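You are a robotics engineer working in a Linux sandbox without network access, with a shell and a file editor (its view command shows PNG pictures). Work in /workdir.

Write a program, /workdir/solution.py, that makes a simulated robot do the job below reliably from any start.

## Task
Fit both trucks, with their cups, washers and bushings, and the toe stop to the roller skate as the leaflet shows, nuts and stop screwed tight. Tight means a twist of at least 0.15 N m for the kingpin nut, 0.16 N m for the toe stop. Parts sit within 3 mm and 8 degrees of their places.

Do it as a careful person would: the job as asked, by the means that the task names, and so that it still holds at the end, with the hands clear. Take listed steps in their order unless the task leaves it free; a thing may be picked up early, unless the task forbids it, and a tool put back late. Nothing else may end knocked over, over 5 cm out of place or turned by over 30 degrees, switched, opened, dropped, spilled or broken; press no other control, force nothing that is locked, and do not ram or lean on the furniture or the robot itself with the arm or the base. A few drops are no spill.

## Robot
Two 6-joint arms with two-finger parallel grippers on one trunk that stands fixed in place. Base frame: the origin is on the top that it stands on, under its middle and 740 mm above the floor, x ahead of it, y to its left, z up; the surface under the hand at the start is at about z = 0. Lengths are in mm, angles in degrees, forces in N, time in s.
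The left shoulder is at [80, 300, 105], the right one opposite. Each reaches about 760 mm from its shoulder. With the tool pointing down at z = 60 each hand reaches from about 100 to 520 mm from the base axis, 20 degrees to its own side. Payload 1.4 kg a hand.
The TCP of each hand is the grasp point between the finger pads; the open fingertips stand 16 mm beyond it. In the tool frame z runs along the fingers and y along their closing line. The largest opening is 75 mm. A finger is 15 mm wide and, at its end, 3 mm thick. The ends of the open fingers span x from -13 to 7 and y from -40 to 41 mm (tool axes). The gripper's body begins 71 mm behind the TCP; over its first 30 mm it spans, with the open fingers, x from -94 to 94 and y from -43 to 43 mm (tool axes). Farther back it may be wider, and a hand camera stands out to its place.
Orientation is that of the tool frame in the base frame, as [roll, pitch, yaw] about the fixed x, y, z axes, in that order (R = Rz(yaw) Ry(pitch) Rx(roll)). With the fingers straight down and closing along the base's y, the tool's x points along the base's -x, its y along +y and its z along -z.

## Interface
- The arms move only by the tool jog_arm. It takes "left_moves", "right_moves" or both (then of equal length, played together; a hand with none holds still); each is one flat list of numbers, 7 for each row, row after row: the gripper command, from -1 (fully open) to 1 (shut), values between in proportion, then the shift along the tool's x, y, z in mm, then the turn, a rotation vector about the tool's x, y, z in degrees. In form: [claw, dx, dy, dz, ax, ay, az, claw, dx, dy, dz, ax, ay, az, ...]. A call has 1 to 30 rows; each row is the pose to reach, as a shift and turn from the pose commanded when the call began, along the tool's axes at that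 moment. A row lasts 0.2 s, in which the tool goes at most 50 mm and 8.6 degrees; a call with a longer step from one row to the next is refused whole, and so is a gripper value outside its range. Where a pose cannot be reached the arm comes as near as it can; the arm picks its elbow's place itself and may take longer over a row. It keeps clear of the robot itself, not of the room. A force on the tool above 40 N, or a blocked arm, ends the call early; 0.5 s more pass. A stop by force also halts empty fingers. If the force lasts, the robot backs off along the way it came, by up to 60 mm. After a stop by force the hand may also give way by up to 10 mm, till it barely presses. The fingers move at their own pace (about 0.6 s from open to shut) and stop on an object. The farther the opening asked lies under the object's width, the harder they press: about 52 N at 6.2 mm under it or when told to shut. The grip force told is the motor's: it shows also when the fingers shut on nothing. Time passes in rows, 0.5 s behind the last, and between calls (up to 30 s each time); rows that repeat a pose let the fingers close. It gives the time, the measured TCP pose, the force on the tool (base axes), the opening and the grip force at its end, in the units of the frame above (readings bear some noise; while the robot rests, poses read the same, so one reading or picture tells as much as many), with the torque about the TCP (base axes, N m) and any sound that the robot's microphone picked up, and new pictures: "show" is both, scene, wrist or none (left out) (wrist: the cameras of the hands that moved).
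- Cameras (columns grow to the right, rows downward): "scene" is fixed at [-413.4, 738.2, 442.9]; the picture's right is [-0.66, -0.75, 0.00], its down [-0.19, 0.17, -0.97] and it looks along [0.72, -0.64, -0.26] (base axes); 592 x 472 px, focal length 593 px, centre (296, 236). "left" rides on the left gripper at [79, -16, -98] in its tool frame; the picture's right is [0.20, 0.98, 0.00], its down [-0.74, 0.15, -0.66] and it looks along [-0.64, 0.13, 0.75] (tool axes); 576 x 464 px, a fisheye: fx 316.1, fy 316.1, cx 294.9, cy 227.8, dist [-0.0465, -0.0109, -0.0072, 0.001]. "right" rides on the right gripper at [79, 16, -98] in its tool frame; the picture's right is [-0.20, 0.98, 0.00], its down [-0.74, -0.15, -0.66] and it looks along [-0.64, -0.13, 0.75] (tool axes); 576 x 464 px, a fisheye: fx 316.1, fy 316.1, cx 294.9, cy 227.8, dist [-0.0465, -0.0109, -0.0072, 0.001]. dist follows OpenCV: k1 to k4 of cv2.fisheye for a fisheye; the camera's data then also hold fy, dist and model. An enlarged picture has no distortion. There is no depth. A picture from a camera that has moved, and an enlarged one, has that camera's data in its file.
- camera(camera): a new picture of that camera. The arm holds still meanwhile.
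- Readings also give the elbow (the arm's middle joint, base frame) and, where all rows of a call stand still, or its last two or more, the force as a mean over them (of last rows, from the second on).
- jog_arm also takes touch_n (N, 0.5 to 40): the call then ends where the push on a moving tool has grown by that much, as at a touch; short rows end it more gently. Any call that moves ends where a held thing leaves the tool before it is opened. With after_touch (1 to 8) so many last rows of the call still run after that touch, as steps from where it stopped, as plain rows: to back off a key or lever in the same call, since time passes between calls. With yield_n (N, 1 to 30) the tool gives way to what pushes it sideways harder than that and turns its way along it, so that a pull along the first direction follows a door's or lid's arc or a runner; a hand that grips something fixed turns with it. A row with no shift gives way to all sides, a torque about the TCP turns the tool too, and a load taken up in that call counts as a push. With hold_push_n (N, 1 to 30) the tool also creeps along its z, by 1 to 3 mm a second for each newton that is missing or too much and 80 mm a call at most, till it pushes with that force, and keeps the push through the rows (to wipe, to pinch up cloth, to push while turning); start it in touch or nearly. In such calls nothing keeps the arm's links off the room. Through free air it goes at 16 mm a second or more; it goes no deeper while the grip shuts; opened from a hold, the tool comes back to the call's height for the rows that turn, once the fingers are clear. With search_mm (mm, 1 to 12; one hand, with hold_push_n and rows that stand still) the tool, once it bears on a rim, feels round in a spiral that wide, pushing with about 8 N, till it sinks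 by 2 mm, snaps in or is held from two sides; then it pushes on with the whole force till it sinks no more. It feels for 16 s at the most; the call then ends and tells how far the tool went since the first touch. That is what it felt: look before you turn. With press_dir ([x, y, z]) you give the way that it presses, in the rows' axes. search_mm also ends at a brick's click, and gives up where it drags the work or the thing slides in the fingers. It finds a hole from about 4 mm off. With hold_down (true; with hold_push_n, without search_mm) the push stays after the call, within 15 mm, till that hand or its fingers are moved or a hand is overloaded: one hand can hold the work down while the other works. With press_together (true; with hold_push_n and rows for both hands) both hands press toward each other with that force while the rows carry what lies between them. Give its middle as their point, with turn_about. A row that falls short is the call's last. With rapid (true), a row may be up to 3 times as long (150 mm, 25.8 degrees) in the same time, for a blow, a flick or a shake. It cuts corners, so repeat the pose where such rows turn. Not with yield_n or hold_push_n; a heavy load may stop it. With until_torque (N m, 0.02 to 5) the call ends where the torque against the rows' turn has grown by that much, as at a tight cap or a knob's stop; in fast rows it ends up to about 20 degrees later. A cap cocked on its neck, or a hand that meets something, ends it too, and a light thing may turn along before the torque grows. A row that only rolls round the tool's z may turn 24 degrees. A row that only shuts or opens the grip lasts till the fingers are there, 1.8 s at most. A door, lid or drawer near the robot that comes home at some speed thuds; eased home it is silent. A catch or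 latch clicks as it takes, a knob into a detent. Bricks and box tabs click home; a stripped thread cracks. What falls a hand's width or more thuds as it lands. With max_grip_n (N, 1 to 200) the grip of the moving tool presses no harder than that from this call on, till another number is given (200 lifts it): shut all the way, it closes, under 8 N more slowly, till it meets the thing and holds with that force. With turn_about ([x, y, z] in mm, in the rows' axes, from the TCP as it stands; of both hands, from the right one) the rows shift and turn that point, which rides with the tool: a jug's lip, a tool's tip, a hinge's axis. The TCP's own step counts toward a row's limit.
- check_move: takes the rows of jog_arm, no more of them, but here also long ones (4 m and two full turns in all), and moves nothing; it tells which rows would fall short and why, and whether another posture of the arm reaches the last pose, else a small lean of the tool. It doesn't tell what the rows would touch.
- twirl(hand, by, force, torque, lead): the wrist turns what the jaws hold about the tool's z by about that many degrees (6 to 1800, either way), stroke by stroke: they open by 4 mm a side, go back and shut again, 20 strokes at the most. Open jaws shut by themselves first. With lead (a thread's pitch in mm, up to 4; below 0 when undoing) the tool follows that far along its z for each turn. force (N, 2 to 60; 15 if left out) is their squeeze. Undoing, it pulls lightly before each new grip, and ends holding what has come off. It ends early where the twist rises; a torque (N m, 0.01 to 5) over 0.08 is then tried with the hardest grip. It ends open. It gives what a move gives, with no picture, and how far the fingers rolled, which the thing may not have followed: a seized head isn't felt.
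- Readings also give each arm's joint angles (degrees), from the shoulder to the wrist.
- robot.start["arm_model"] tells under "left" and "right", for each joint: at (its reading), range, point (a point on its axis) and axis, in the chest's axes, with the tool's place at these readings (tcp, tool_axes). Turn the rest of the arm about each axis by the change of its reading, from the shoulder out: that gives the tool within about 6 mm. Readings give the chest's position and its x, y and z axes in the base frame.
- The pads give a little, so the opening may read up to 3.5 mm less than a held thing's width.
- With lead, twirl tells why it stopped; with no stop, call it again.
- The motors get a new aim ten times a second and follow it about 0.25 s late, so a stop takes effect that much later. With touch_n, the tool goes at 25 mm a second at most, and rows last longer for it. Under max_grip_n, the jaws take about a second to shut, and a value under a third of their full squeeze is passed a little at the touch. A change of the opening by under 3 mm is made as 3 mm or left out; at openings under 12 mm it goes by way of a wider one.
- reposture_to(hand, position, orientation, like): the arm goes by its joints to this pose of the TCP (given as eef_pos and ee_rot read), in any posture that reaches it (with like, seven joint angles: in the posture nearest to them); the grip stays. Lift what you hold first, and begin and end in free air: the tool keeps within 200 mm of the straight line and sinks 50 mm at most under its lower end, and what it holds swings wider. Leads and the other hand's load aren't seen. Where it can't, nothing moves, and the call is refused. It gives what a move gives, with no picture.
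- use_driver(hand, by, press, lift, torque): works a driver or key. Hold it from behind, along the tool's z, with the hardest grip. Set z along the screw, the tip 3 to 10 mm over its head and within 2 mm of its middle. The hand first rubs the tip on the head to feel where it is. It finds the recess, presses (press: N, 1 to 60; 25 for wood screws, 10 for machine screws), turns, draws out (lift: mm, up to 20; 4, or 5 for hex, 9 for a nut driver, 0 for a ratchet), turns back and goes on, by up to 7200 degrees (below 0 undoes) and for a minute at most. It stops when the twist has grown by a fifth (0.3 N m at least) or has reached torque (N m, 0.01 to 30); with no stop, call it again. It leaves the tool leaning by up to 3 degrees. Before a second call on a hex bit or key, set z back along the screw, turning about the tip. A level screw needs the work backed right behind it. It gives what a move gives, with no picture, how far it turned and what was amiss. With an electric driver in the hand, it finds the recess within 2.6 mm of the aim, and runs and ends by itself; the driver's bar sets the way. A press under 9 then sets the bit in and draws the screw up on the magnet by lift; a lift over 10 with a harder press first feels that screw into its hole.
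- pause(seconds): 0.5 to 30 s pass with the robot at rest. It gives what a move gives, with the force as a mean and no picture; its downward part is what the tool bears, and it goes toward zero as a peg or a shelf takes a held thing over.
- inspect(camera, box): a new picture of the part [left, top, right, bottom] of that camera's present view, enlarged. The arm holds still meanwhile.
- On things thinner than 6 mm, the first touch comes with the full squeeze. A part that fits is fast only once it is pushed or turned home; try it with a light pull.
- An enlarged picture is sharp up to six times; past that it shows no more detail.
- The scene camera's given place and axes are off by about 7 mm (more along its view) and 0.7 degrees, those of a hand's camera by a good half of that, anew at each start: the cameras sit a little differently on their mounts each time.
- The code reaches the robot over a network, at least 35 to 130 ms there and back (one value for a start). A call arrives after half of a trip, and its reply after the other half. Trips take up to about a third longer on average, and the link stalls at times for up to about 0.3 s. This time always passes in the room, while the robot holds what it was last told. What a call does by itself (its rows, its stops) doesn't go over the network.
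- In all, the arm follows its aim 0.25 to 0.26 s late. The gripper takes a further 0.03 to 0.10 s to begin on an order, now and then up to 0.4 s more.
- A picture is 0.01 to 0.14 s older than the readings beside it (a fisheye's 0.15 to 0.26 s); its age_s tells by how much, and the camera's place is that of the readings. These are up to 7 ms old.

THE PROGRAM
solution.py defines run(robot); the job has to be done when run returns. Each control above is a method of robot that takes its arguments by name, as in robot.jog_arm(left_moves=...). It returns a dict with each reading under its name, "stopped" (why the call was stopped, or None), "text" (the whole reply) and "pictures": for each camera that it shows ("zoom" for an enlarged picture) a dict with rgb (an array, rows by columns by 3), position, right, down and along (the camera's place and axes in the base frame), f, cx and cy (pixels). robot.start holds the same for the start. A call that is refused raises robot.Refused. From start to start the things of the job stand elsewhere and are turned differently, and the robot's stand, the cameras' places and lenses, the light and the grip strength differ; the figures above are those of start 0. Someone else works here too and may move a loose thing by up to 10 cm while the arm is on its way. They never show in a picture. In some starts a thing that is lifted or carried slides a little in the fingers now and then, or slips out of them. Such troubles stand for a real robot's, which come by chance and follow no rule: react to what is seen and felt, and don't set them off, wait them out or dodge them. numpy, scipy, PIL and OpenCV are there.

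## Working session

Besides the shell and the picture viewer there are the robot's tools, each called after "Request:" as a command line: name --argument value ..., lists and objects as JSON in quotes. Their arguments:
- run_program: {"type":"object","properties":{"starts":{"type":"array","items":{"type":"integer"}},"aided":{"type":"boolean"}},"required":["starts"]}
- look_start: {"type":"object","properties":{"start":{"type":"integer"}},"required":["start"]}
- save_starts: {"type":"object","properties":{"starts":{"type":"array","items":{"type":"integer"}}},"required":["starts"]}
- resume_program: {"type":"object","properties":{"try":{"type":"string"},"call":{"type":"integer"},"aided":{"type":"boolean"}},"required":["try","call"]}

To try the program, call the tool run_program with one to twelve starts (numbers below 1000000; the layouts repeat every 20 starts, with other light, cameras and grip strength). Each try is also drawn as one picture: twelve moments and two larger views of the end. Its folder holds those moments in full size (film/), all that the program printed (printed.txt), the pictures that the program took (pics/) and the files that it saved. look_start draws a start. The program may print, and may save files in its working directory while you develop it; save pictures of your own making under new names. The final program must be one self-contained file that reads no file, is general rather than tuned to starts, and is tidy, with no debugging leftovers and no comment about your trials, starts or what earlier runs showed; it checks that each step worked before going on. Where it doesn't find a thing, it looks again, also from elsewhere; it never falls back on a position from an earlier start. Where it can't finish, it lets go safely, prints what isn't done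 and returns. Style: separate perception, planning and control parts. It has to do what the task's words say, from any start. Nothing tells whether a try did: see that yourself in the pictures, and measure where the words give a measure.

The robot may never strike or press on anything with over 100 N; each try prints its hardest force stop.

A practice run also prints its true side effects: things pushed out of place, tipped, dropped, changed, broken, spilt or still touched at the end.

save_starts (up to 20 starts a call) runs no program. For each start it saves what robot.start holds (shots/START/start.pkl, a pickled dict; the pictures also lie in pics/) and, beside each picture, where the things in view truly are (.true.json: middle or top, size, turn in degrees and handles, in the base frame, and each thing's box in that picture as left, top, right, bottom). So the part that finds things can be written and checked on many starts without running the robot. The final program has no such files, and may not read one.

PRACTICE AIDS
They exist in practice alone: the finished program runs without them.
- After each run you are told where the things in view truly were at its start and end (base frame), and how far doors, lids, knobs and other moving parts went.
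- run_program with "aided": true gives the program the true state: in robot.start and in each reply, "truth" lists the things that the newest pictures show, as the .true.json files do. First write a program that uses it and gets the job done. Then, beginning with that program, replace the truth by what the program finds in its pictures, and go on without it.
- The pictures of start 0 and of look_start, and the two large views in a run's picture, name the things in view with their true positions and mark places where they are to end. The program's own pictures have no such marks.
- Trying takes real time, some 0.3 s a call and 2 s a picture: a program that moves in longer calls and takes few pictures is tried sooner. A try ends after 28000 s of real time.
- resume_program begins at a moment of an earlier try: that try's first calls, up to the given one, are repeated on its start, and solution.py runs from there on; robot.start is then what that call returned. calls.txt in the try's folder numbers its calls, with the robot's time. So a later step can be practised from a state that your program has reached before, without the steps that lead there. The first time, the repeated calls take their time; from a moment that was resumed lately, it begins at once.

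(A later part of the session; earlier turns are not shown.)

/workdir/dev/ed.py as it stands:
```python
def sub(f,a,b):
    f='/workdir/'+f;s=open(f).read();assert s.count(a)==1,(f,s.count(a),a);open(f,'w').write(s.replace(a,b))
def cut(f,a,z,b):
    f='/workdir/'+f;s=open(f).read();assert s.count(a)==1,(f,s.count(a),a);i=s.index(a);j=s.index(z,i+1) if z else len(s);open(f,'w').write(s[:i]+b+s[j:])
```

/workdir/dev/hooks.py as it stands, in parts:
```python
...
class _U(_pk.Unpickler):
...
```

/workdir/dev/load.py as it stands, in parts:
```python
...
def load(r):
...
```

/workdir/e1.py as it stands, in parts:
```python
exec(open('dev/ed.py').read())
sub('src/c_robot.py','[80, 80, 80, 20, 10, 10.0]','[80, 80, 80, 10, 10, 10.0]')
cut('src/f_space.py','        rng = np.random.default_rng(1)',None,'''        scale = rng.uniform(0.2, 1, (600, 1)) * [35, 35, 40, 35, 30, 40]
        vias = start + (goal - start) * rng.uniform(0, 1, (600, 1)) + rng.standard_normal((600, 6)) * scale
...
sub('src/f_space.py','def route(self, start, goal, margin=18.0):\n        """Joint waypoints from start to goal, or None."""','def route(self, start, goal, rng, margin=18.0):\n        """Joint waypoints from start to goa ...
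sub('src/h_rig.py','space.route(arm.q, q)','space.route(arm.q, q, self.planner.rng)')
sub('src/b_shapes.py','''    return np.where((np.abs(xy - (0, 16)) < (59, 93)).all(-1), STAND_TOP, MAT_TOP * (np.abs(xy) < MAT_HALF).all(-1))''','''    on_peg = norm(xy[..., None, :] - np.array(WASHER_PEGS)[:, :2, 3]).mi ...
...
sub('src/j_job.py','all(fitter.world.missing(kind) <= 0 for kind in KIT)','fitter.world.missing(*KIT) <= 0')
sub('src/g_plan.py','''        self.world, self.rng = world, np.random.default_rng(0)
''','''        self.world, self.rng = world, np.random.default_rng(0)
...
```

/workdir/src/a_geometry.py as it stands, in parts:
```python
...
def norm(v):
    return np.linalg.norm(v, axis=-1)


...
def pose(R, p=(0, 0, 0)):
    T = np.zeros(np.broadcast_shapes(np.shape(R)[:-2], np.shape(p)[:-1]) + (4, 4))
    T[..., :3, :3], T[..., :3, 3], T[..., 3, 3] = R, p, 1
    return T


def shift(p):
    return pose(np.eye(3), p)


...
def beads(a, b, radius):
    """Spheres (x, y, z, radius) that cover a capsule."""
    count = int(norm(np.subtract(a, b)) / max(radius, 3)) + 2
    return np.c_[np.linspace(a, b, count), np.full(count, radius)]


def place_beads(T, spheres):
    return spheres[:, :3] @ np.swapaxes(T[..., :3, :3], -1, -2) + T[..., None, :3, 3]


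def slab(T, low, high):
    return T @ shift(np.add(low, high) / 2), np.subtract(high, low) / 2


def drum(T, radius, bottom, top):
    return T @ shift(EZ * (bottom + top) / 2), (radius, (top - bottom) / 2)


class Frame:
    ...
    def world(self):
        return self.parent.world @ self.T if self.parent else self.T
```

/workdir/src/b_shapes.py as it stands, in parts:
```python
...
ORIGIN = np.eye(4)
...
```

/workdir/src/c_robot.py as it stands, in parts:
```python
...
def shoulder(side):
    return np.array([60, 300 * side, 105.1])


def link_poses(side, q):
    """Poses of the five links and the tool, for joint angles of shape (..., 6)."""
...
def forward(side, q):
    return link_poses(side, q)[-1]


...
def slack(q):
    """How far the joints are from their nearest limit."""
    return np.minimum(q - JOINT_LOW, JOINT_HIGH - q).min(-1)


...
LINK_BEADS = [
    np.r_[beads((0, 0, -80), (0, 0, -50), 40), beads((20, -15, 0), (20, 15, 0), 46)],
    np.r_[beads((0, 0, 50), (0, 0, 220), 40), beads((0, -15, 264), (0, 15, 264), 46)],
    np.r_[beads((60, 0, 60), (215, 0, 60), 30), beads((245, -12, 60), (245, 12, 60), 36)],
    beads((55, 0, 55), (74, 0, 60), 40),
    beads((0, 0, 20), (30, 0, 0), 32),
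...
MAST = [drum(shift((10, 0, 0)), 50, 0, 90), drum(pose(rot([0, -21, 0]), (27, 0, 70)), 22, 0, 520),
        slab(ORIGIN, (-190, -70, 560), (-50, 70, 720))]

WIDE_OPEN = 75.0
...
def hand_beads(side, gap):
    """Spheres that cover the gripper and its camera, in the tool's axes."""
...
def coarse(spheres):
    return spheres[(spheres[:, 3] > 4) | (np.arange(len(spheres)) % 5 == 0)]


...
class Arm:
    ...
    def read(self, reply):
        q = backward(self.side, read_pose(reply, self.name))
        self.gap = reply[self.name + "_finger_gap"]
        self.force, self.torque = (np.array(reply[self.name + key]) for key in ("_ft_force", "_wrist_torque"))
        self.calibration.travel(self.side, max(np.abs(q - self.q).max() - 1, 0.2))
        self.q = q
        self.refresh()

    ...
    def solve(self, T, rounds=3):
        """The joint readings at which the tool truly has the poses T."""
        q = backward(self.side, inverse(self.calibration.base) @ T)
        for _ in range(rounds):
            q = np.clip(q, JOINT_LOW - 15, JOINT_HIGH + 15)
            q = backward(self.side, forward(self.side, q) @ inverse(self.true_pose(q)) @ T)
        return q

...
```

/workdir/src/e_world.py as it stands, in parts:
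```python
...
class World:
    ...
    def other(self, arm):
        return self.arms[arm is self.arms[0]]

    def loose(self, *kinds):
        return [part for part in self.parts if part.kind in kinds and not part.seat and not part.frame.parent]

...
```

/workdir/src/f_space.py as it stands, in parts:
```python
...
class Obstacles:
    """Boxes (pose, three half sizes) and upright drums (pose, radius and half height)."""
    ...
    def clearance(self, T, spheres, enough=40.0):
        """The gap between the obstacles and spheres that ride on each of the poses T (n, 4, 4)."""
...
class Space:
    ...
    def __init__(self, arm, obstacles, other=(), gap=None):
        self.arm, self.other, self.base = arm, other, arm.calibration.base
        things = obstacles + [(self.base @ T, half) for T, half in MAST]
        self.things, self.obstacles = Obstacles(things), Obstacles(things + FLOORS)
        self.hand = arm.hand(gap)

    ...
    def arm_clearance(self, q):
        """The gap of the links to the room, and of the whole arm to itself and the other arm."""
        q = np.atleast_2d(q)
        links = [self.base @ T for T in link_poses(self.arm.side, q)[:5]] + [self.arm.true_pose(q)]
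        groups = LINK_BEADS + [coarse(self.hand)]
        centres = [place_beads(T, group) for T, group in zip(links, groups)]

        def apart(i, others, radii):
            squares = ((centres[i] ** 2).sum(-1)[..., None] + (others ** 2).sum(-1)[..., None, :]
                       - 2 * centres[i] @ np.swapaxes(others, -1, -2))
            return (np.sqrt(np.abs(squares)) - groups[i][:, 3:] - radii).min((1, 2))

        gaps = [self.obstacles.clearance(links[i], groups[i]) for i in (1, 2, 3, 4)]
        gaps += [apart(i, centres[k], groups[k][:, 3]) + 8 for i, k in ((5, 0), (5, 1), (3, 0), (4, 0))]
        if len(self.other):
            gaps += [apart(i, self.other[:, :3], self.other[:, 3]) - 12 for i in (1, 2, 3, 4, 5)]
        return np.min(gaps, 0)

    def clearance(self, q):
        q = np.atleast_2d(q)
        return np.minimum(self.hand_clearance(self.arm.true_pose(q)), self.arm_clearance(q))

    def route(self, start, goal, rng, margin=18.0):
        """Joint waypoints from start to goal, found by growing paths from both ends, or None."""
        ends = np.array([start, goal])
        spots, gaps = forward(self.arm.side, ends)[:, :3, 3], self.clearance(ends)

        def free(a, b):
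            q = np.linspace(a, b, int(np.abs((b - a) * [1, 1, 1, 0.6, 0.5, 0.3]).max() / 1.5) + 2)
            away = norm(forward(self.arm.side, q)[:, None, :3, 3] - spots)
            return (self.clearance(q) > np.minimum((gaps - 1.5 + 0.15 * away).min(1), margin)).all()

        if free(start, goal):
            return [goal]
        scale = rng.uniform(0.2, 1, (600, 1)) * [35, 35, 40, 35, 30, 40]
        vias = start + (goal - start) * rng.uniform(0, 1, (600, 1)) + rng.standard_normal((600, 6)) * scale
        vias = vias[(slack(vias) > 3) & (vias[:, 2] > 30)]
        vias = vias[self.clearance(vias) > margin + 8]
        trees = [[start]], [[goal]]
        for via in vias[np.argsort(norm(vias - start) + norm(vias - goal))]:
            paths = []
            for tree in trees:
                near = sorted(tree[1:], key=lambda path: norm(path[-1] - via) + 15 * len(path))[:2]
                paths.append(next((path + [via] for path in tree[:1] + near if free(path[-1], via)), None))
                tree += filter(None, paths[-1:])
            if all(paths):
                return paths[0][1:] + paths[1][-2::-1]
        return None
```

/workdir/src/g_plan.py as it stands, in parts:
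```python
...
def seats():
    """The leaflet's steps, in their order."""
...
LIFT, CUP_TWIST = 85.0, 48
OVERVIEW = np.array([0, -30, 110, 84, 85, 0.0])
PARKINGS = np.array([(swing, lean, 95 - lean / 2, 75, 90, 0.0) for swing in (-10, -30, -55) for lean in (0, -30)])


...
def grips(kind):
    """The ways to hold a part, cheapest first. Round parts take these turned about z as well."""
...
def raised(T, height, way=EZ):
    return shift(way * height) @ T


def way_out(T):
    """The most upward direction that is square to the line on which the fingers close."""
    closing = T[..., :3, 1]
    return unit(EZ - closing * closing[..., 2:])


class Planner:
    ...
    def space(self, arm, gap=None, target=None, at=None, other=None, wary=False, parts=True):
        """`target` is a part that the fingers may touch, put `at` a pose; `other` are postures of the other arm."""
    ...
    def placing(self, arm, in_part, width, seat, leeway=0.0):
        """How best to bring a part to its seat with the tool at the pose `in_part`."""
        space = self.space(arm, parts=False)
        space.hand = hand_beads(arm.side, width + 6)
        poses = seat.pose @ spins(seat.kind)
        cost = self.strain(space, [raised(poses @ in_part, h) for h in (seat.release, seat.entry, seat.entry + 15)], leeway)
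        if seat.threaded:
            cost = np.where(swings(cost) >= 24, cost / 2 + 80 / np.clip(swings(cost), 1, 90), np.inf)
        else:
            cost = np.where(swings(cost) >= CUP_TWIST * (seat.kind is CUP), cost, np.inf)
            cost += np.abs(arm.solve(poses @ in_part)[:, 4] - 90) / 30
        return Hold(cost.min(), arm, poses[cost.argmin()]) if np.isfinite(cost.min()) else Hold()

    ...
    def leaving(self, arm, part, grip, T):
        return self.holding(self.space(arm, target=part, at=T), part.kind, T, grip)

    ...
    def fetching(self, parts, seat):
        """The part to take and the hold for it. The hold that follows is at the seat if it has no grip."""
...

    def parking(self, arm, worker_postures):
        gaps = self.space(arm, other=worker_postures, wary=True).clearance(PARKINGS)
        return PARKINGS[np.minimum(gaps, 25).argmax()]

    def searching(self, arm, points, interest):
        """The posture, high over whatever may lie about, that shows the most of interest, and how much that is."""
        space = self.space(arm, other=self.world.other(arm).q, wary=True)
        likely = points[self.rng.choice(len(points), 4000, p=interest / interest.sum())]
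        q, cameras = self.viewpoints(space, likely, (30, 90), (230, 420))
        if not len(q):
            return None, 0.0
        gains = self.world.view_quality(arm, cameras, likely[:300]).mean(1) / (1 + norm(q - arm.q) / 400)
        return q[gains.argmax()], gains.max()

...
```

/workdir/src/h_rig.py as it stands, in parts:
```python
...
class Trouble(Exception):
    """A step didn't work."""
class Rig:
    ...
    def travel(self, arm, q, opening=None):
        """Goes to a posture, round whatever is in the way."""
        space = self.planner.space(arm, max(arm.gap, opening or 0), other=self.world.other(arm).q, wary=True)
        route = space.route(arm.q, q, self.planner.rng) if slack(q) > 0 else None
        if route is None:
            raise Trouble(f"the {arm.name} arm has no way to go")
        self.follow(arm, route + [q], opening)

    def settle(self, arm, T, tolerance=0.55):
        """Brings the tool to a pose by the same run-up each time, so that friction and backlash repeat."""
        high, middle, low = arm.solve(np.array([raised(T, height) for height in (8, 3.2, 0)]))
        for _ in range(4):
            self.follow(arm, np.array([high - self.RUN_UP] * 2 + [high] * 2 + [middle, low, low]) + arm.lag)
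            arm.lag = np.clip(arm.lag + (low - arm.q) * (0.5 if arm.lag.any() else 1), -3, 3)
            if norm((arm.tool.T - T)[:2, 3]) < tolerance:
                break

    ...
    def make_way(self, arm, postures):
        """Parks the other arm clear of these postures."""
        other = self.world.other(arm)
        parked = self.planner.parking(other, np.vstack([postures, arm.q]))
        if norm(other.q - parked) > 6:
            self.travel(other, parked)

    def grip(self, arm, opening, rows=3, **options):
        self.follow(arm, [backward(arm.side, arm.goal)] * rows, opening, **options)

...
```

View /workdir/pics/m.png

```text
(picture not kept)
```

```bash
cd /workdir && cat src/d_fit.py src/e_x_spot.py
```

```text
# ======================================================================================
# Perception
# ======================================================================================

MAT_COLOUR = (-0.055, 0.115)


def ramp(x, zero, one):
    return np.clip((x - zero) / (one - zero), 0, 1)


def likeness(paint, rg, gb, grey):
    """How well colours (log red/green, log green/blue, brightness) suit a paint, from 0 to 1."""
    if paint == "yellow":
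        return ramp(gb - 0.5 * rg + 0.38 * ramp(grey, 190, 230), 0.38, 0.6) * ramp(rg, -0.15, -0.03)
    if paint == "pink":
        return ramp(rg - gb, 0.2, 0.45) * ramp(gb, 0.05, -0.05)
    if paint == "teal":
        return ramp(rg, -0.17, -0.3)
    if paint == "mat":
        return ramp(rg - 0.4 * gb, -0.02, -0.06) * ramp(rg, -0.26, -0.18) * ramp(gb, 0.4, 0.28)
    if paint == "wood":
        return ramp(rg + gb, 0.18, 0.36) * ramp(gb, 0.08, 0.18) * ramp(gb - 0.5 * rg, 0.6, 0.4)
    if paint == "sole":
        return ramp(gb, 0.04, 0.12) * ramp(gb, 0.6, 0.45) * ramp(rg, -0.12, -0.04) * ramp(grey, 40, 70)
    plain = ramp(np.hypot(rg - 0.03, gb - 0.06), 0.5, 0.25)
    if paint == "white":
        return plain * ramp(grey, 40, 80) * ramp(rg - 0.4 * gb, -0.11, -0.06) * ramp(rg + gb, 0.48, 0.36)
    if paint in ("black", "finger"):
        return plain * ramp(grey, 170, 100)
    if paint == "steel":
        return np.maximum(plain, 0.5)
    return np.ones_like(rg)


class Lens:
    """Maps between points in the camera's axes and pixels."""

    def __init__(self, data):
        self.focal = np.array([data["f"], data.get("fy", data["f"])], float)
        self.centre = np.array([data["cx"], data["cy"]], float) - 0.5
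        self.size = np.array(data["rgb"].shape[1::-1])
        self.dist = data["dist"] if data.get("model") == "fisheye" else None

    def _bend(self, theta):
        return theta * np.polyval(np.r_[self.dist[::-1], 1], theta ** 2)

    def pixels(self, X):
        if self.dist is None:
            return self.centre + self.focal * X[..., :2] / np.maximum(X[..., 2:], 1e-3)
        side = norm(X[..., :2])[..., None] + 1e-9
        theta = np.minimum(np.arctan2(side, X[..., 2:]), 1.4)
        return self.centre + self.focal * self._bend(theta) * X[..., :2] / side

    def rays(self, uv):
        xy = (np.asarray(uv, float) - self.centre) / self.focal
        if self.dist is None:
            return unit(np.concatenate([xy, np.ones_like(xy[..., :1])], -1))
        table = np.linspace(0, 1.4, 1000)
        theta = np.interp(norm(xy), self._bend(table), table)[..., None]
        return np.concatenate([unit(xy) * np.sin(theta), np.cos(theta)], -1)

    def grid(self, step):
        return np.stack(np.meshgrid(*[np.arange(0, size, step) for size in self.size]), -1)

    def shows(self, X, margin=4):
        uv = self.pixels(X)
        inside = ((uv > margin) & (uv < self.size - 1 - margin)).all(-1) & (X[..., 2] > 0)
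        return inside if self.dist is None else inside & (unit(X)[..., 2] > 0.6)


class Picture(Lens):
    """A picture with the frame of its camera and that camera's colour cast."""

    def __init__(self, data, camera, cast=(0.0, 0.0)):
        super().__init__(data)
        self.camera, self.cast, self._reduced = camera, cast, {}
        self.rgb = cv2.GaussianBlur(np.asarray(data["rgb"], np.float32), (0, 0), 0.8)

    def colours(self, rgb):
        logs = np.log(rgb + 8)
        return (logs[..., 0] - logs[..., 1] - self.cast[0],
                logs[..., 1] - logs[..., 2] - self.cast[1], rgb.mean(-1))

    def reduced(self, coarseness):
        """The colours of a smaller copy, and its edges in each of eight directions."""
        if coarseness not in self._reduced:
            small = cv2.resize(self.rgb, None, fx=1 / coarseness, fy=1 / coarseness, interpolation=cv2.INTER_AREA)
            slopes = np.stack(np.gradient(small, axis=(1, 0)), -1) / (2.5 + 0.04 * small.mean(-1))[..., None, None]
            strength = norm(norm(slopes)) ** 2
            shares = [norm(slopes @ heading(22.5 * eighth)[:2]) ** 2 / (strength + 1e-6) for eighth in range(8)]
            self._reduced[coarseness] = self.colours(small), [
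                cv2.GaussianBlur(np.float32(share ** 4 * strength / (strength + 1)), (0, 0), 1.0) for share in shares]
        return self._reduced[coarseness]

    def sample(self, uv):
        uv = uv.astype(np.float32)
        return cv2.remap(self.rgb, uv[..., 0], uv[..., 1], cv2.INTER_LINEAR,
                         borderMode=cv2.BORDER_REPLICATE)

    def project(self, points):
        return self.pixels(apply(inverse(self.camera.world), points))

    def scale(self, point):
        """Pixels to the millimetre at a point."""
        X = apply(inverse(self.camera.world), point)
        return self.focal[0] / (max(X[2], 30) if self.dist is None else norm(X))

    def on_level(self, uv, z):
        """Where the rays of these pixels meet the level plane at height z."""
        C = self.camera.world
        rays = self.rays(uv) @ C[:3, :3].T
        return C[:3, 3] + rays * (z - C[2, 3]) / np.minimum(rays[..., 2:], -1e-3)


def solids_of(scene):
    """A scene lists (shape, frame), and a shape lists solids."""
    return [(solid, frame, frame.world @ solid.at) for shape, frame in scene for solid in shape]


def cast_rays(solids, eye, rays):
    """Depth and index of the first solid that each ray meets (-1 for none)."""
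    nearest, which = np.full(len(rays), np.inf), np.full(len(rays), -1)
    for index, (solid, _, T) in enumerate(solids):
        toward = apply(T, solid.middle) - eye
        near = np.flatnonzero(toward @ toward - (rays @ toward) ** 2 <= solid.bound ** 2)
        if len(near):
            depth = solid.depth((eye - T[:3, 3]) @ T[:3, :3], rays[near] @ T[:3, :3])
            closer = depth < nearest[near]
            nearest[near[closer]], which[near[closer]] = depth[closer], index
    return nearest, which


def render(lens, camera, solids, uv):
    """Depth and index of the solid that each of these pixels shows."""
    C = camera.world
    found = cast_rays(solids, C[:3, 3], lens.rays(uv.reshape(-1, 2)) @ C[:3, :3].T)
    return [layer.reshape(uv.shape[:-1]) for layer in found]


class Outline:
    """The edges that the `drawn` frames of a scene should show in a picture."""

    def __init__(self, picture, scene, drawn, spacing=6.0):
        self.picture, self.solids = picture, solids_of(scene)
        C = picture.camera.world
        eye, R = C[:3, 3], C[:3, :3]
        rows = [np.zeros((0, 7))]
        for index, (solid, frame, T) in enumerate(self.solids):
            if solid.weight > 0 and frame in drawn:
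                local = (eye - T[:3, 3]) @ T[:3, :3]
                step = spacing * norm(local - solid.middle) / picture.focal[0]
                rows += [np.c_[apply(T, points), along @ T[:3, :3].T, np.full(len(points), index)]
                         for points, along in solid.edges(local, step)]
        rows = np.concatenate(rows)
        rows = rows[picture.shows((rows[:, :3] - eye) @ R)]
        sight = rows[:, :3] - eye
        rows = rows[cast_rays(self.solids, eye, unit(sight))[0] > norm(sight) - 0.4]
        self.points, self.owner = rows[:, :3], rows[:, 6].astype(int)
        self.uv = picture.project(self.points)
        self.along = unit(picture.project(self.points + 0.01 * rows[:, 3:6]) - self.uv)
        self.across = self.along[:, ::-1] * [-1, 1]
        self.gain = np.stack([((picture.project(self.points + 0.01 * e) - self.uv) * self.across).sum(1)
                              for e in np.eye(3)], 1) / 0.01
        paints = np.array([solid.paint for solid, _, _ in self.solids] + ["any"])
        self.sides = [paints[cast_rays(self.solids, eye, picture.rays(self.uv + s * self.across) @ R.T)[1]]
                      for s in (-2.5, 2.5)]
        seam = (self.sides[0] == "finger") & (self.sides[1] == "finger")
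        self.weight = np.array([solid.weight for solid, _, _ in self.solids])[self.owner] * ~seam

    def of(self, frame):
        """Which edge points ride on this frame."""
        return np.array([frame in own.chain() for _, own, _ in self.solids])[self.owner]

    def jacobian(self, frames):
        blocks = []
        for frame in frames:
            W = frame.world
            sign = self.of(frame).astype(float) - (frame in self.picture.camera.chain())
            gain = self.gain @ W[:3, :3] * sign[:, None]
            blocks += [np.cross(apply(inverse(W), self.points), gain) * DEG, gain]
        return np.hstack(blocks)

    def sweep(self, reach):
        """The shift of the whole outline, up to `reach` pixels, at which it suits the picture best, and how well."""
        if len(self.uv) < 8:
            return np.zeros(2), 0.0
        coarseness = max(reach / 24, 1)
        span, (colours, edges) = int(reach / coarseness), self.picture.reduced(coarseness)

        def shifted(layer, uv):
            u, v = np.clip(((uv + 0.5) / coarseness).astype(int), 0, np.array(layer.shape[::-1]) - 1).T
            windows = np.lib.stride_tricks.sliding_window_view(np.pad(layer, span), (2 * span + 1,) * 2)
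            return windows[v, u]

        merits = np.zeros((len(self.uv), 2 * span + 1, 2 * span + 1), np.float32)
        eighths = np.round(np.arctan2(self.across[:, 1], self.across[:, 0]) / np.pi * 8) % 8
        for eighth in np.unique(eighths):
            merits[eighths == eighth] = shifted(edges[int(eighth)], self.uv[eighths == eighth])
        for paints, sign in zip(self.sides, (-2, 2)):
            for paint in set(paints) - {"any"}:
                beside = (self.uv + sign * coarseness * self.across)[paints == paint]
                merits[paints == paint] *= 0.3 + 0.7 * shifted(likeness(paint, *colours), beside)
        shifts = np.stack(np.meshgrid(*[np.arange(-span, span + 1)] * 2), -1)
        score = np.tensordot(self.weight, merits, 1) * (1 - 0.2 * (norm(shifts) / span) ** 2)
        return shifts.reshape(-1, 2)[score.argmax()] * coarseness, score.max() / np.sqrt(self.weight.sum() + 1)

    def search(self, reach, keep=4):
        """Offsets (pixels) and merits of the best few edges across each model edge."""
        if not len(self.uv):
            return np.zeros((0, keep)), np.zeros((0, keep))
        steps = np.arange(-reach - 4, reach + 5)
        line = self.uv[:, None] + steps[:, None] * self.across[:, None]
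        left, mid, right = (self.picture.sample(line + s * self.along[:, None]) for s in (-1.5, 0, 1.5))
        rgb = (left + mid + right) / 3
        slope = norm(rgb[:, 4:-2] - rgb[:, 2:-4]) / 2
        askew = norm(right - left)[:, 4:-4] / 3
        before, here, after = slope[:, :-2], slope[:, 1:-1], slope[:, 2:]
        contrast = here / (1.2 + 0.02 * rgb[:, 4:-4].mean(-1))
        merit = (here > before) * (here >= after) * ramp(askew / (here + 1e-6), 0.7, 0.3)
        merit = merit * contrast ** 2 / (contrast ** 2 + 2) * (0.75 + 0.25 * np.minimum(contrast / 10, 1))
        colours = self.picture.colours(rgb)
        for first, second in set(zip(*self.sides)):
            rows = (self.sides[0] == first) & (self.sides[1] == second)
            one, two = ([c[rows, span] for c in colours] for span in (slice(1, -7), slice(7, -1)))
            for paint, other, own, beyond in ((first, second, one, two), (second, first, two, one)):
                merit[rows] *= 0.15 + 0.85 * likeness(paint, *own)
                if paint != other and paint in ("yellow", "pink"):
                    merit[rows] *= 1 - 0.7 * likeness(paint, *beyond)
        offset = steps[4:-4] + 0.5 * (before - after) / np.minimum(before - 2 * here + after, -1e-6)
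        best = np.argsort(-merit, axis=1)[:, :keep]
        return np.take_along_axis(offset, best, 1).clip(-999, 999), np.take_along_axis(merit, best, 1)


class Fit:
    """Moves frames until a scene's edges lie on those of the pictures.

    It first slides the outlines as a whole by up to `sweep` pixels. Each round then draws the
    edges anew, searches across them as far as `reaches` says, and solves from several seeds
    within the frames' covariances.
    """

    def __init__(self, pictures, scene, frames, drawn=None, sweep=0, reaches=(14, 5), seeds=12, spacing=6.0):
        self.frames = frames
        stiffness = block_diag(*[np.linalg.inv(frame.cov) for frame in frames])
        for reach in [None] * bool(sweep) + list(reaches):
            self.outlines = [Outline(picture, scene, drawn or frames, spacing) for picture in pictures]
            J = np.vstack([o.jacobian(frames) for o in self.outlines])
            strayed = np.concatenate([to_twist(inverse(f.prior) @ f.T) for f in frames])
            if reach is None:
                offsets = np.concatenate([o.across @ o.sweep(sweep)[0] for o in self.outlines])
                step = np.linalg.solve(J.T @ J + (len(J) + 1) * stiffness, offsets @ J)
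            else:
                offsets, merits = (np.vstack(part) for part in zip(*[o.search(reach) for o in self.outlines]))
                weight = np.concatenate([o.weight for o in self.outlines])
                step = self._solve(J, offsets, merits, weight, stiffness, strayed, reach, seeds)
                seeds = max(seeds // 3, 1)
            for frame, twist in zip(frames, step.reshape(-1, 6)):
                frame.T = frame.T @ from_twist(twist)
        self.cov = np.linalg.inv(self.information + stiffness)

    def _solve(self, J, offsets, merits, weight, stiffness, strayed, reach, seeds):
        rng = np.random.default_rng(0)
        within = stiffness + J.T @ J / (max(len(J), 1) * (0.35 * reach) ** 2)
        x = rng.standard_normal((seeds, len(strayed))) @ np.linalg.cholesky(np.linalg.inv(within)).T
        x[:2] = 0
        first = np.full(seeds, max(reach / 6, 1.2))
        first[0] = max(reach / 2.5, 1.2)
        for t in np.r_[np.linspace(0, 1, 9), 1, 1]:
            blur = (first ** (1 - t) * 0.8 ** t)[:, None]
            miss = offsets - (x @ J.T)[..., None]
            pull = merits * np.exp(-0.5 * (miss / blur[..., None]) ** 2)
            total = pull.sum(-1)
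            trust = 0.5 * weight / (total + 0.3) / blur ** 2
            H = (J.T * (trust * total)[:, None]) @ J
            g = (trust * (pull * miss).sum(-1)) @ J - (x + strayed) @ stiffness
            x = x + np.linalg.solve(H + stiffness, g[..., None])[..., 0]
        score = 0.5 * np.log1p(total / 0.3) @ weight - 0.5 * ((x + strayed) @ stiffness * (x + strayed)).sum(1)
        best = score.argmax()
        self.information = H[best]
        hits = (merits * np.exp(-0.5 * (miss[best] / 1.3) ** 2)).max(-1)
        for outline, part in zip(self.outlines, np.split(hits, np.cumsum([len(o.uv) for o in self.outlines]))):
            outline.hits = part
        return x[best]

    def support(self, frame, view=None):
        """The share of this frame's edges that the pictures (or one of them) confirm."""
        outlines = self.outlines if view is None else [self.outlines[view]]
        hits = np.concatenate([(o.hits * o.weight)[o.of(frame)] for o in outlines])
        return hits.sum() / (sum(o.weight[o.of(frame)].sum() for o in outlines) + 5)

    def covariance(self, frame):
        i = 6 * self.frames.index(frame)
        return self.cov[i:i + 6, i:i + 6]


class Spotter:
    """Finds what may be loose parts, other than the known ones, in a wide picture."""

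    def __init__(self, world, picture):
        self.picture, solids, uv = picture, solids_of(world.scene()), picture.grid(2)
        solids += solids_of([(SURROUNDINGS, world.bench), *[link for arm in world.arms for link in arm.links()]])
        self.depth, which = render(picture, picture.camera, solids, uv)
        paints = np.array([solid.paint for solid, _, _ in solids] + ["any"])[which]
        inside = picture.shows(picture.rays(uv), 1)
        ground = cv2.erode(np.uint8(np.isin(which, (0, 1, 2)) & inside & (self.depth < 600)), np.ones((3, 3))) > 0
        owners = np.array([frame for _, frame, _ in solids] + [None])[which]
        ground &= cv2.dilate(np.uint8(np.isin(paints, ("yellow", "pink", "steel"))), np.ones((7, 7))) == 0
        colours = picture.colours(picture.rgb[::2, ::2])
        yellow, pink = (likeness(paint, *colours) > 0.5 for paint in ("yellow", "pink"))
        steep = norm(np.stack(np.gradient(np.log(picture.rgb.mean(-1) + 15)), -1))
        steep = cv2.dilate(steep, np.ones((2, 2)))[::2, ::2] > 0.055
        table, raised_ground = (cv2.erode(np.uint8(np.isin(which, k)), np.ones((5, 5))) > 0 for k in ((0,), (1,)))
        raised_ground |= cv2.erode(np.uint8(which == 2), np.ones((7, 7))) > 0
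        plain = (raised_ground & steep) | (table & (likeness("wood", *colours) < 0.5))
        plain &= cv2.dilate(np.uint8(yellow | pink), np.ones((7, 7))) == 0
        self.masks = {"yellow": yellow & ground, "pink": pink & ground, "steel": plain & ground}
        self.gone = []
        for part in world.loose(BUSHING, NUT, STOP, TRUCK):
            painted = (owners == part.frame) & (paints != "steel") & inside & (self.depth < 450)
            if painted.sum() > 60 and (yellow | pink)[painted].mean() < (0.6 if part.kind is TRUCK else 0.2):
                self.gone.append(part)
        self.wheel_signs = np.float32(np.where(pink, np.where(ground, 1, 0.5), -1) * inside
                                      * ~np.isin(paints, ("finger", "teal", "sole", "pink")))

    def spots(self, paint):
        """The places and areas (square mm) of patches of a paint, largest first."""
        mask = cv2.morphologyEx(np.uint8(self.masks[paint]), cv2.MORPH_CLOSE, np.ones((3, 3)))
        count, labels, _, middles = cv2.connectedComponentsWithStats(mask)
        areas = np.bincount(labels.ravel(), np.minimum(2 * self.depth / self.picture.focal[0], 5).ravel() ** 2)
        return [(self.picture.on_level(2 * middles[i], 33 if paint == "pink" else 16), areas[i])
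                for i in np.argsort(-areas) if i > 0 and areas[i] > 50]

    def axle(self, place):
        """The best pose for a truck's axle with a wheel near a place, and the share of the wheels that is pink."""
        rims = np.concatenate([np.c_[heading(np.arange(0, 360, 30))[:, :2] * 25, np.full(12, along)]
                               for along in (-67, -43, 43, 67)])[:, [0, 2, 1]]
        rng, count = np.random.default_rng(0), 1500
        yaw = rng.uniform(0, 360, count)
        guesses = np.c_[np.zeros(count), yaw, place + heading(yaw + 90) * rng.uniform(0, 60, (count, 1))]
        for scatter in (2.5, 1.5, 1, 0.6, 0.3):
            guesses = guesses + scatter * rng.standard_normal((count, 5)) * (1, 3, 3, 3, 1.5)
            guesses[:, 0], guesses[:, 4] = guesses[:, 0].clip(-7, 7), guesses[:, 4].clip(27, 42)
            T = pose(rot(guesses[:, 1:2] * EZ) @ rot(guesses[:, :1] * EX), guesses[:, 2:])
            uv = np.float32(self.picture.project(place_beads(T, rims)) / 2)
            shares = cv2.remap(self.wheel_signs, uv[..., 0], uv[..., 1], cv2.INTER_LINEAR).mean(1)
            guesses = np.repeat(guesses[np.argsort(-shares)[:count // 30]], 30, 0)
        return T[shares.argmax()], shares.max()


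def resting_poses(kind, picture, place):
    """The ways in which a round part may lie where the picture shows this place."""
    axes = [EZ, *heading(np.arange(0, 180, 15)), *unit(heading(np.arange(0, 360, 30)) + EZ)]
    if kind is WASHER:
        axes = axes[:1]
    elif not kind.two_sided:
        axes += [-axis for axis in axes[:13]]
    poses = [pose(rot_onto(EZ, axis), picture.on_level(picture.project(place), level + kind.drop(axis)))
             for axis in axes for level in (0, MAT_TOP, STAND_TOP)]
    return [T for T in poses if supported(kind, T, 12)] or poses


def nearest_twin(kind, T, wanted):
    """Of the poses in which a part looks as it does at T, the nearest to a wanted one."""
    if kind is TRUCK:
        return T
    axis = T[:3, 2] * (np.sign(T[:3, 2] @ wanted[:3, 2] + 1e-9) if kind.two_sided else 1)
    return pose(rot_onto(wanted[:3, 2], axis) @ wanted[:3, :3], T[:3, 3])


def supported(kind, T, leeway):
    """Whether a round part has a floor under it, give or take `leeway` sideways."""
    levels = floor_level(T[:3, 3] + leeway * heading(np.arange(0, 360, 45)))
    return np.abs(levels - T[2, 3] + kind.drop(T[:3, 2])).min() < 5.5


def best_match(scene, picture, guesses, sweep_mm, doubt):
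    """Of some guessed parts, the one that a close-up bears out best, fitted, and the share of its edges seen."""
    scale, scene = picture.scale(guesses[0].centre), visible_scene(scene, picture)

    def with_part(part):
        return scene + [(part.kind.shape, part.frame)]

    merits = [Outline(picture, with_part(part), [part.frame], 8).sweep(sweep_mm * scale)[1] for part in guesses]
    upright = [i for i, part in enumerate(guesses) if part.axis[2] == 1]
    results = []
    for part in (guesses[i] for i in {*np.argsort(merits)[-6:], *upright}):
        part.doubt(*doubt)
        fit = Fit([picture], with_part(part), [part.frame], None, sweep_mm * scale, (int(2.5 * scale + 4), 8, 4), 12, 6)
        merit = (fit.outlines[0].hits - 0.25) @ fit.outlines[0].weight
        likely = part.kind is TRUCK or supported(part.kind, part.frame.T, 3)
        results.append((merit * (1 if likely else 0.6), part, fit.support(part.frame)))
    return max(results, key=lambda result: result[0])[1:]


def visible_scene(scene, picture):
    """The scene without the solids that the picture doesn't show."""
    solids = solids_of(scene)
    return [([solids[i][0]], solids[i][1]) for i in np.unique(render(picture, picture.camera, solids, picture.grid(12))[1])
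            if i >= 0]


def identify_round(scene, picture, place, kinds):
    guesses = [Part(kind, T) for kind in kinds for T in resting_poses(kind, picture, place)]
    return best_match(scene, picture, guesses, 15, (6, 6, 8, 1.5))


def identify_truck(scene, picture, axle):
    """Fits the wheels first, then tries the hanger on either side at all angles about the axle."""
    wheels, scale = Frame(axle @ shift(-AXLE[:3, 3]), (4, 0.01, 5, 6, 6, 6)), picture.scale(axle[:3, 3])
    Fit([picture], scene + [(TRUCK.shape[1:2] + TRUCK.shape[-2:], wheels)], [wheels], None, 0,
        (int(9 * scale), int(4 * scale), 5), 24, 6)
    level = wheels.T @ turn(EY * np.arctan2(wheels.T[2, 0], wheels.T[2, 2]) / DEG, AXLE[:3, 3])
    guesses = [Part(TRUCK, level @ turn(EZ * yaw, AXLE[:3, 3]) @ turn(-EY * roll, AXLE[:3, 3]))
               for yaw in (0, 180) for roll in range(-10, 140, 9)]
    return best_match(scene, picture, guesses, 1.5, (4, 2, 3, 3))


def facets(scene, picture, part):
    """How far (mm) a ring's rims swell and shrink twelve times round, as those of a nut do."""
    outline = Outline(picture, scene, [part.frame], 2)
    local, scale = apply(inverse(part.frame.world), outline.points), picture.scale(part.centre)
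    offsets, merits = outline.search(int(0.8 * scale) + 1, 1)
    gain = (outline.gain @ part.frame.world[:3, :2] * unit(local[:, :2])).sum(1)
    angle, waves = np.arctan2(local[:, 1], local[:, 0]), []
    for outer, upper in itertools.product((False, True), repeat=2):
        rows = ((norm(local[:, :2]) > 8) == outer) & (local[:, 2] * (2 * upper - 1) > 4.5) & (merits[:, 0] > 0.2)
        if rows.sum() > 30:
            smooth = np.concatenate([f(np.outer(angle[rows], range(5))) for f in (np.cos, np.sin)], 1) * gain[rows, None]
            rest = offsets[rows, 0] - smooth @ np.linalg.lstsq(smooth, offsets[rows, 0], rcond=1e-3)[0]
            waves.append((np.clip(rest / gain[rows], -0.25, 0.25) * np.exp(12j * angle[rows]), gain[rows] ** 2 * (0.4 + 0.6 * outer)))
    if not waves:
        return 0.0
    wave, weight = (np.concatenate(each) for each in zip(*waves))
    return 2 * abs(wave @ weight) / weight.sum()
```

```bash
cd /workdir && python3 - <<'E'
exec(open('dev/ed.py').read())
sub('src/c_robot.py','''    np.r_[beads((0, 0, -80), (0, 0, -50), 40), beads((20, -15, 0), (20, 15, 0), 46)],
    np.r_[beads((0, 0, 50), (0, 0, 220), 40),''','''    np.r_[beads((0, 0, -85), (0, 0, -50), 46), beads((13, -8, -7), (13, 8, -7), 49)],
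    np.r_[beads((0, 0, 45), (0, 0, 220), 35),''')
sub('src/c_robot.py','''        slab(ORIGIN, (-190, -70, 560), (-50, 70, 720))]
''','''        slab(ORIGIN, (-190, -70, 560), (-50, 70, 720)),
        *[slab(shift(shoulder(side)), (-38, -100, -110), (38, 100, -80)) for side in (-1, 1)]]
''')
sub('src/f_space.py','groups[k][:, 3]) + 8 for i, k in','groups[k][:, 3]) for i, k in')
sub('src/f_space.py','''        things = obstacles + [(self.base @ T, half) for T, half in MAST]
''','''        fixed = MAST + [drum(shift(shoulder(-arm.side)), 64, -105, 50)]
        things = obstacles + [(self.base @ T, half) for T, half in fixed]
''')
sub('src/g_plan.py','''PARKINGS = np.array([(swing, lean, 95 - lean / 2, 75, 90, 0.0) for swing in (-10, -30, -55) for lean in (0, -30)])
''','''PARKINGS = np.array([(swing, *bends, 90, 0.0) for swing in (-10, -30, -55, -80, -110)
                     for bends in ((0, 95, 75), (-30, 110, 75), (-35, 85, 60), (20, 55, 70))])
''')
cut('src/g_plan.py','    def parking(','    def searching(','''    def parking(self, arm, worker_postures):
        """The posture that best keeps an arm out of the other's way, and the gap that it leaves."""
        gaps = np.minimum(self.space(arm, other=worker_postures, wary=True).clearance(PARKINGS), 25)
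        return PARKINGS[(gaps > gaps.max() - 2).argmax()], gaps.max()

''')
sub('src/g_plan.py','for h in (seat.release, seat.entry, seat.entry + 15)], leeway)','for h in (seat.release, seat.entry, seat.entry + 18)], leeway)')
sub('src/h_rig.py','''        parked = self.planner.parking(other, np.vstack([postures, arm.q]))
        if''','''        parked, gap = self.planner.parking(other, np.vstack([postures, arm.q]))
        if gap < -6:
            raise Trouble(f"the {other.name} arm can't make way")
        if''')
sub('src/h_rig.py','''        high, middle, low = arm.solve(np.array([raised(T, height) for height in (8, 3.2, 0)]))
''','''        middle, low = arm.solve(np.array([raised(T, 3.2), T]))
        high = low + 2.5 * (middle - low)
''')
sub('src/h_rig.py','''        route = space.route(arm.q, q, self.planner.rng) if slack(q) > 0 else None
        if route is None:''','''        routes = (space.route(arm.q, q, self.planner.rng, margin) for margin in (18, 12, 7) if slack(q) > 0)
        route = next(filter(None, routes), None)
        if route is None:''')
sub('src/f_space.py','rng, margin=18.0):','rng, margin):')
E
cat >> a2.py <<'E'
def groups(side,q,gap):
    L=link_poses(side,q);G=LINK_BEADS+[coarse(hand_beads(side,gap))]
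    return [(place_beads(T,g),g[:,3]) for T,g in zip(L,G)]
def near(A,B): return (norm(A[0][:,None]-B[0][None])-A[1][:,None]-B[1]).min()
g=[]
for kind,side,q,o,t in D:
    G=groups(side,q,35);H=G if o is None else groups(1,o,75)
    g.append(min(min(near(G[i],H[j]) for i in (3,4,5) for j in (0,1)),Obstacles(MAST).clearance(forward(side,q)[None],hand_beads(side,35))[0]))
g=np.array(g)
for k in ('self','other'):
    m=np.array([d[0]==k for d in D]);print(k,'ok',np.sort(g[~y&m])[:40:4],'bad',np.sort(g[y&m])[-14:])
E
python3 a2.py | tail -2
cat > a1.py <<'E'
exec(open('dev/cp.py').read())
np.set_printoptions(precision=1,suppress=True,linewidth=200)
import glob,time
for s,n,name in ((48,371,'front upper bushing'),(55,387,'front upper bushing'),(40,645,'front nut')):
    n,f=_U(open('runs/017_start%d/cp_%04d.pkl'%(s,n),'rb')).load()
    seat=[x for x in seats() if x.name==name][0];P=f.planner;part=f.world.loose(seat.kind)[0];t=time.time()
    print(s,part.centre,part.axis)
    for arm in f.world.arms:
        print(arm.name,[(int(g.lean),round(float(h.cost),1)) for g in grips(part.kind) for h in [P.leaving(arm,part,g,part.frame.T)] if h])
    _,h=P.fetching([part],seat)
    if h:
        T=h.pose@h.grip.pose;qs=h.arm.solve(np.array([raised(T,LIFT,way_out(T)),T]));print(h.arm.name,h.cost,h.grip.lean,bool(h.then.grip),qs[1],P.parking(f.world.other(h.arm),qs),time.time()-t)
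E
python3 a1.py
```

```text
self ok [-7.4 -5.7 -4.6 -3.4 -1.2 -0.9  0.6  1.1  1.3  1.6] bad [ 3.3  3.4  3.9  4.5  4.8  4.9  5.1  5.3  6.4  6.8  7.4  9.6 15.2 16.8]
other ok [-19.1  -4.5  -1.1  -0.5   1.9   3.4   6.9   7.5   9.4  10.7] bad [ 0.1  0.3  1.1  1.1  2.2  2.7  5.4  5.6  5.8  6.8 11.6 13.4 13.8 22.1]
48 [-138.8  317.7   10.4] [-0.7 -0.   0.7]
left []
right []
55 [-147.5  337.5    8.8] [-0.9  0.4 -0. ]
left [(90, 6.1), (90, 6.1)]
right []
left 13.280134074667444 90 True [-35.8  -4.2 143.5  60.2  78.1  27. ] (array([-10.,   0.,  95.,  75.,  90.,   0.]), np.float64(25.0)) 7.831731557846069
40 [-139.5  254.7   12.8] [-0.8  0.2  0.6]
left []
right [(88, 6.5), (88, 7.1), (88, 7.8)]
right 11.642109144125314 88 True [ 71.7  55.8  50.3  50.3  55.2 -84.4] (array([-10., -35.,  85.,  60.,  90.,   0.]), np.float64(25.0)) 7.752598524093628
```

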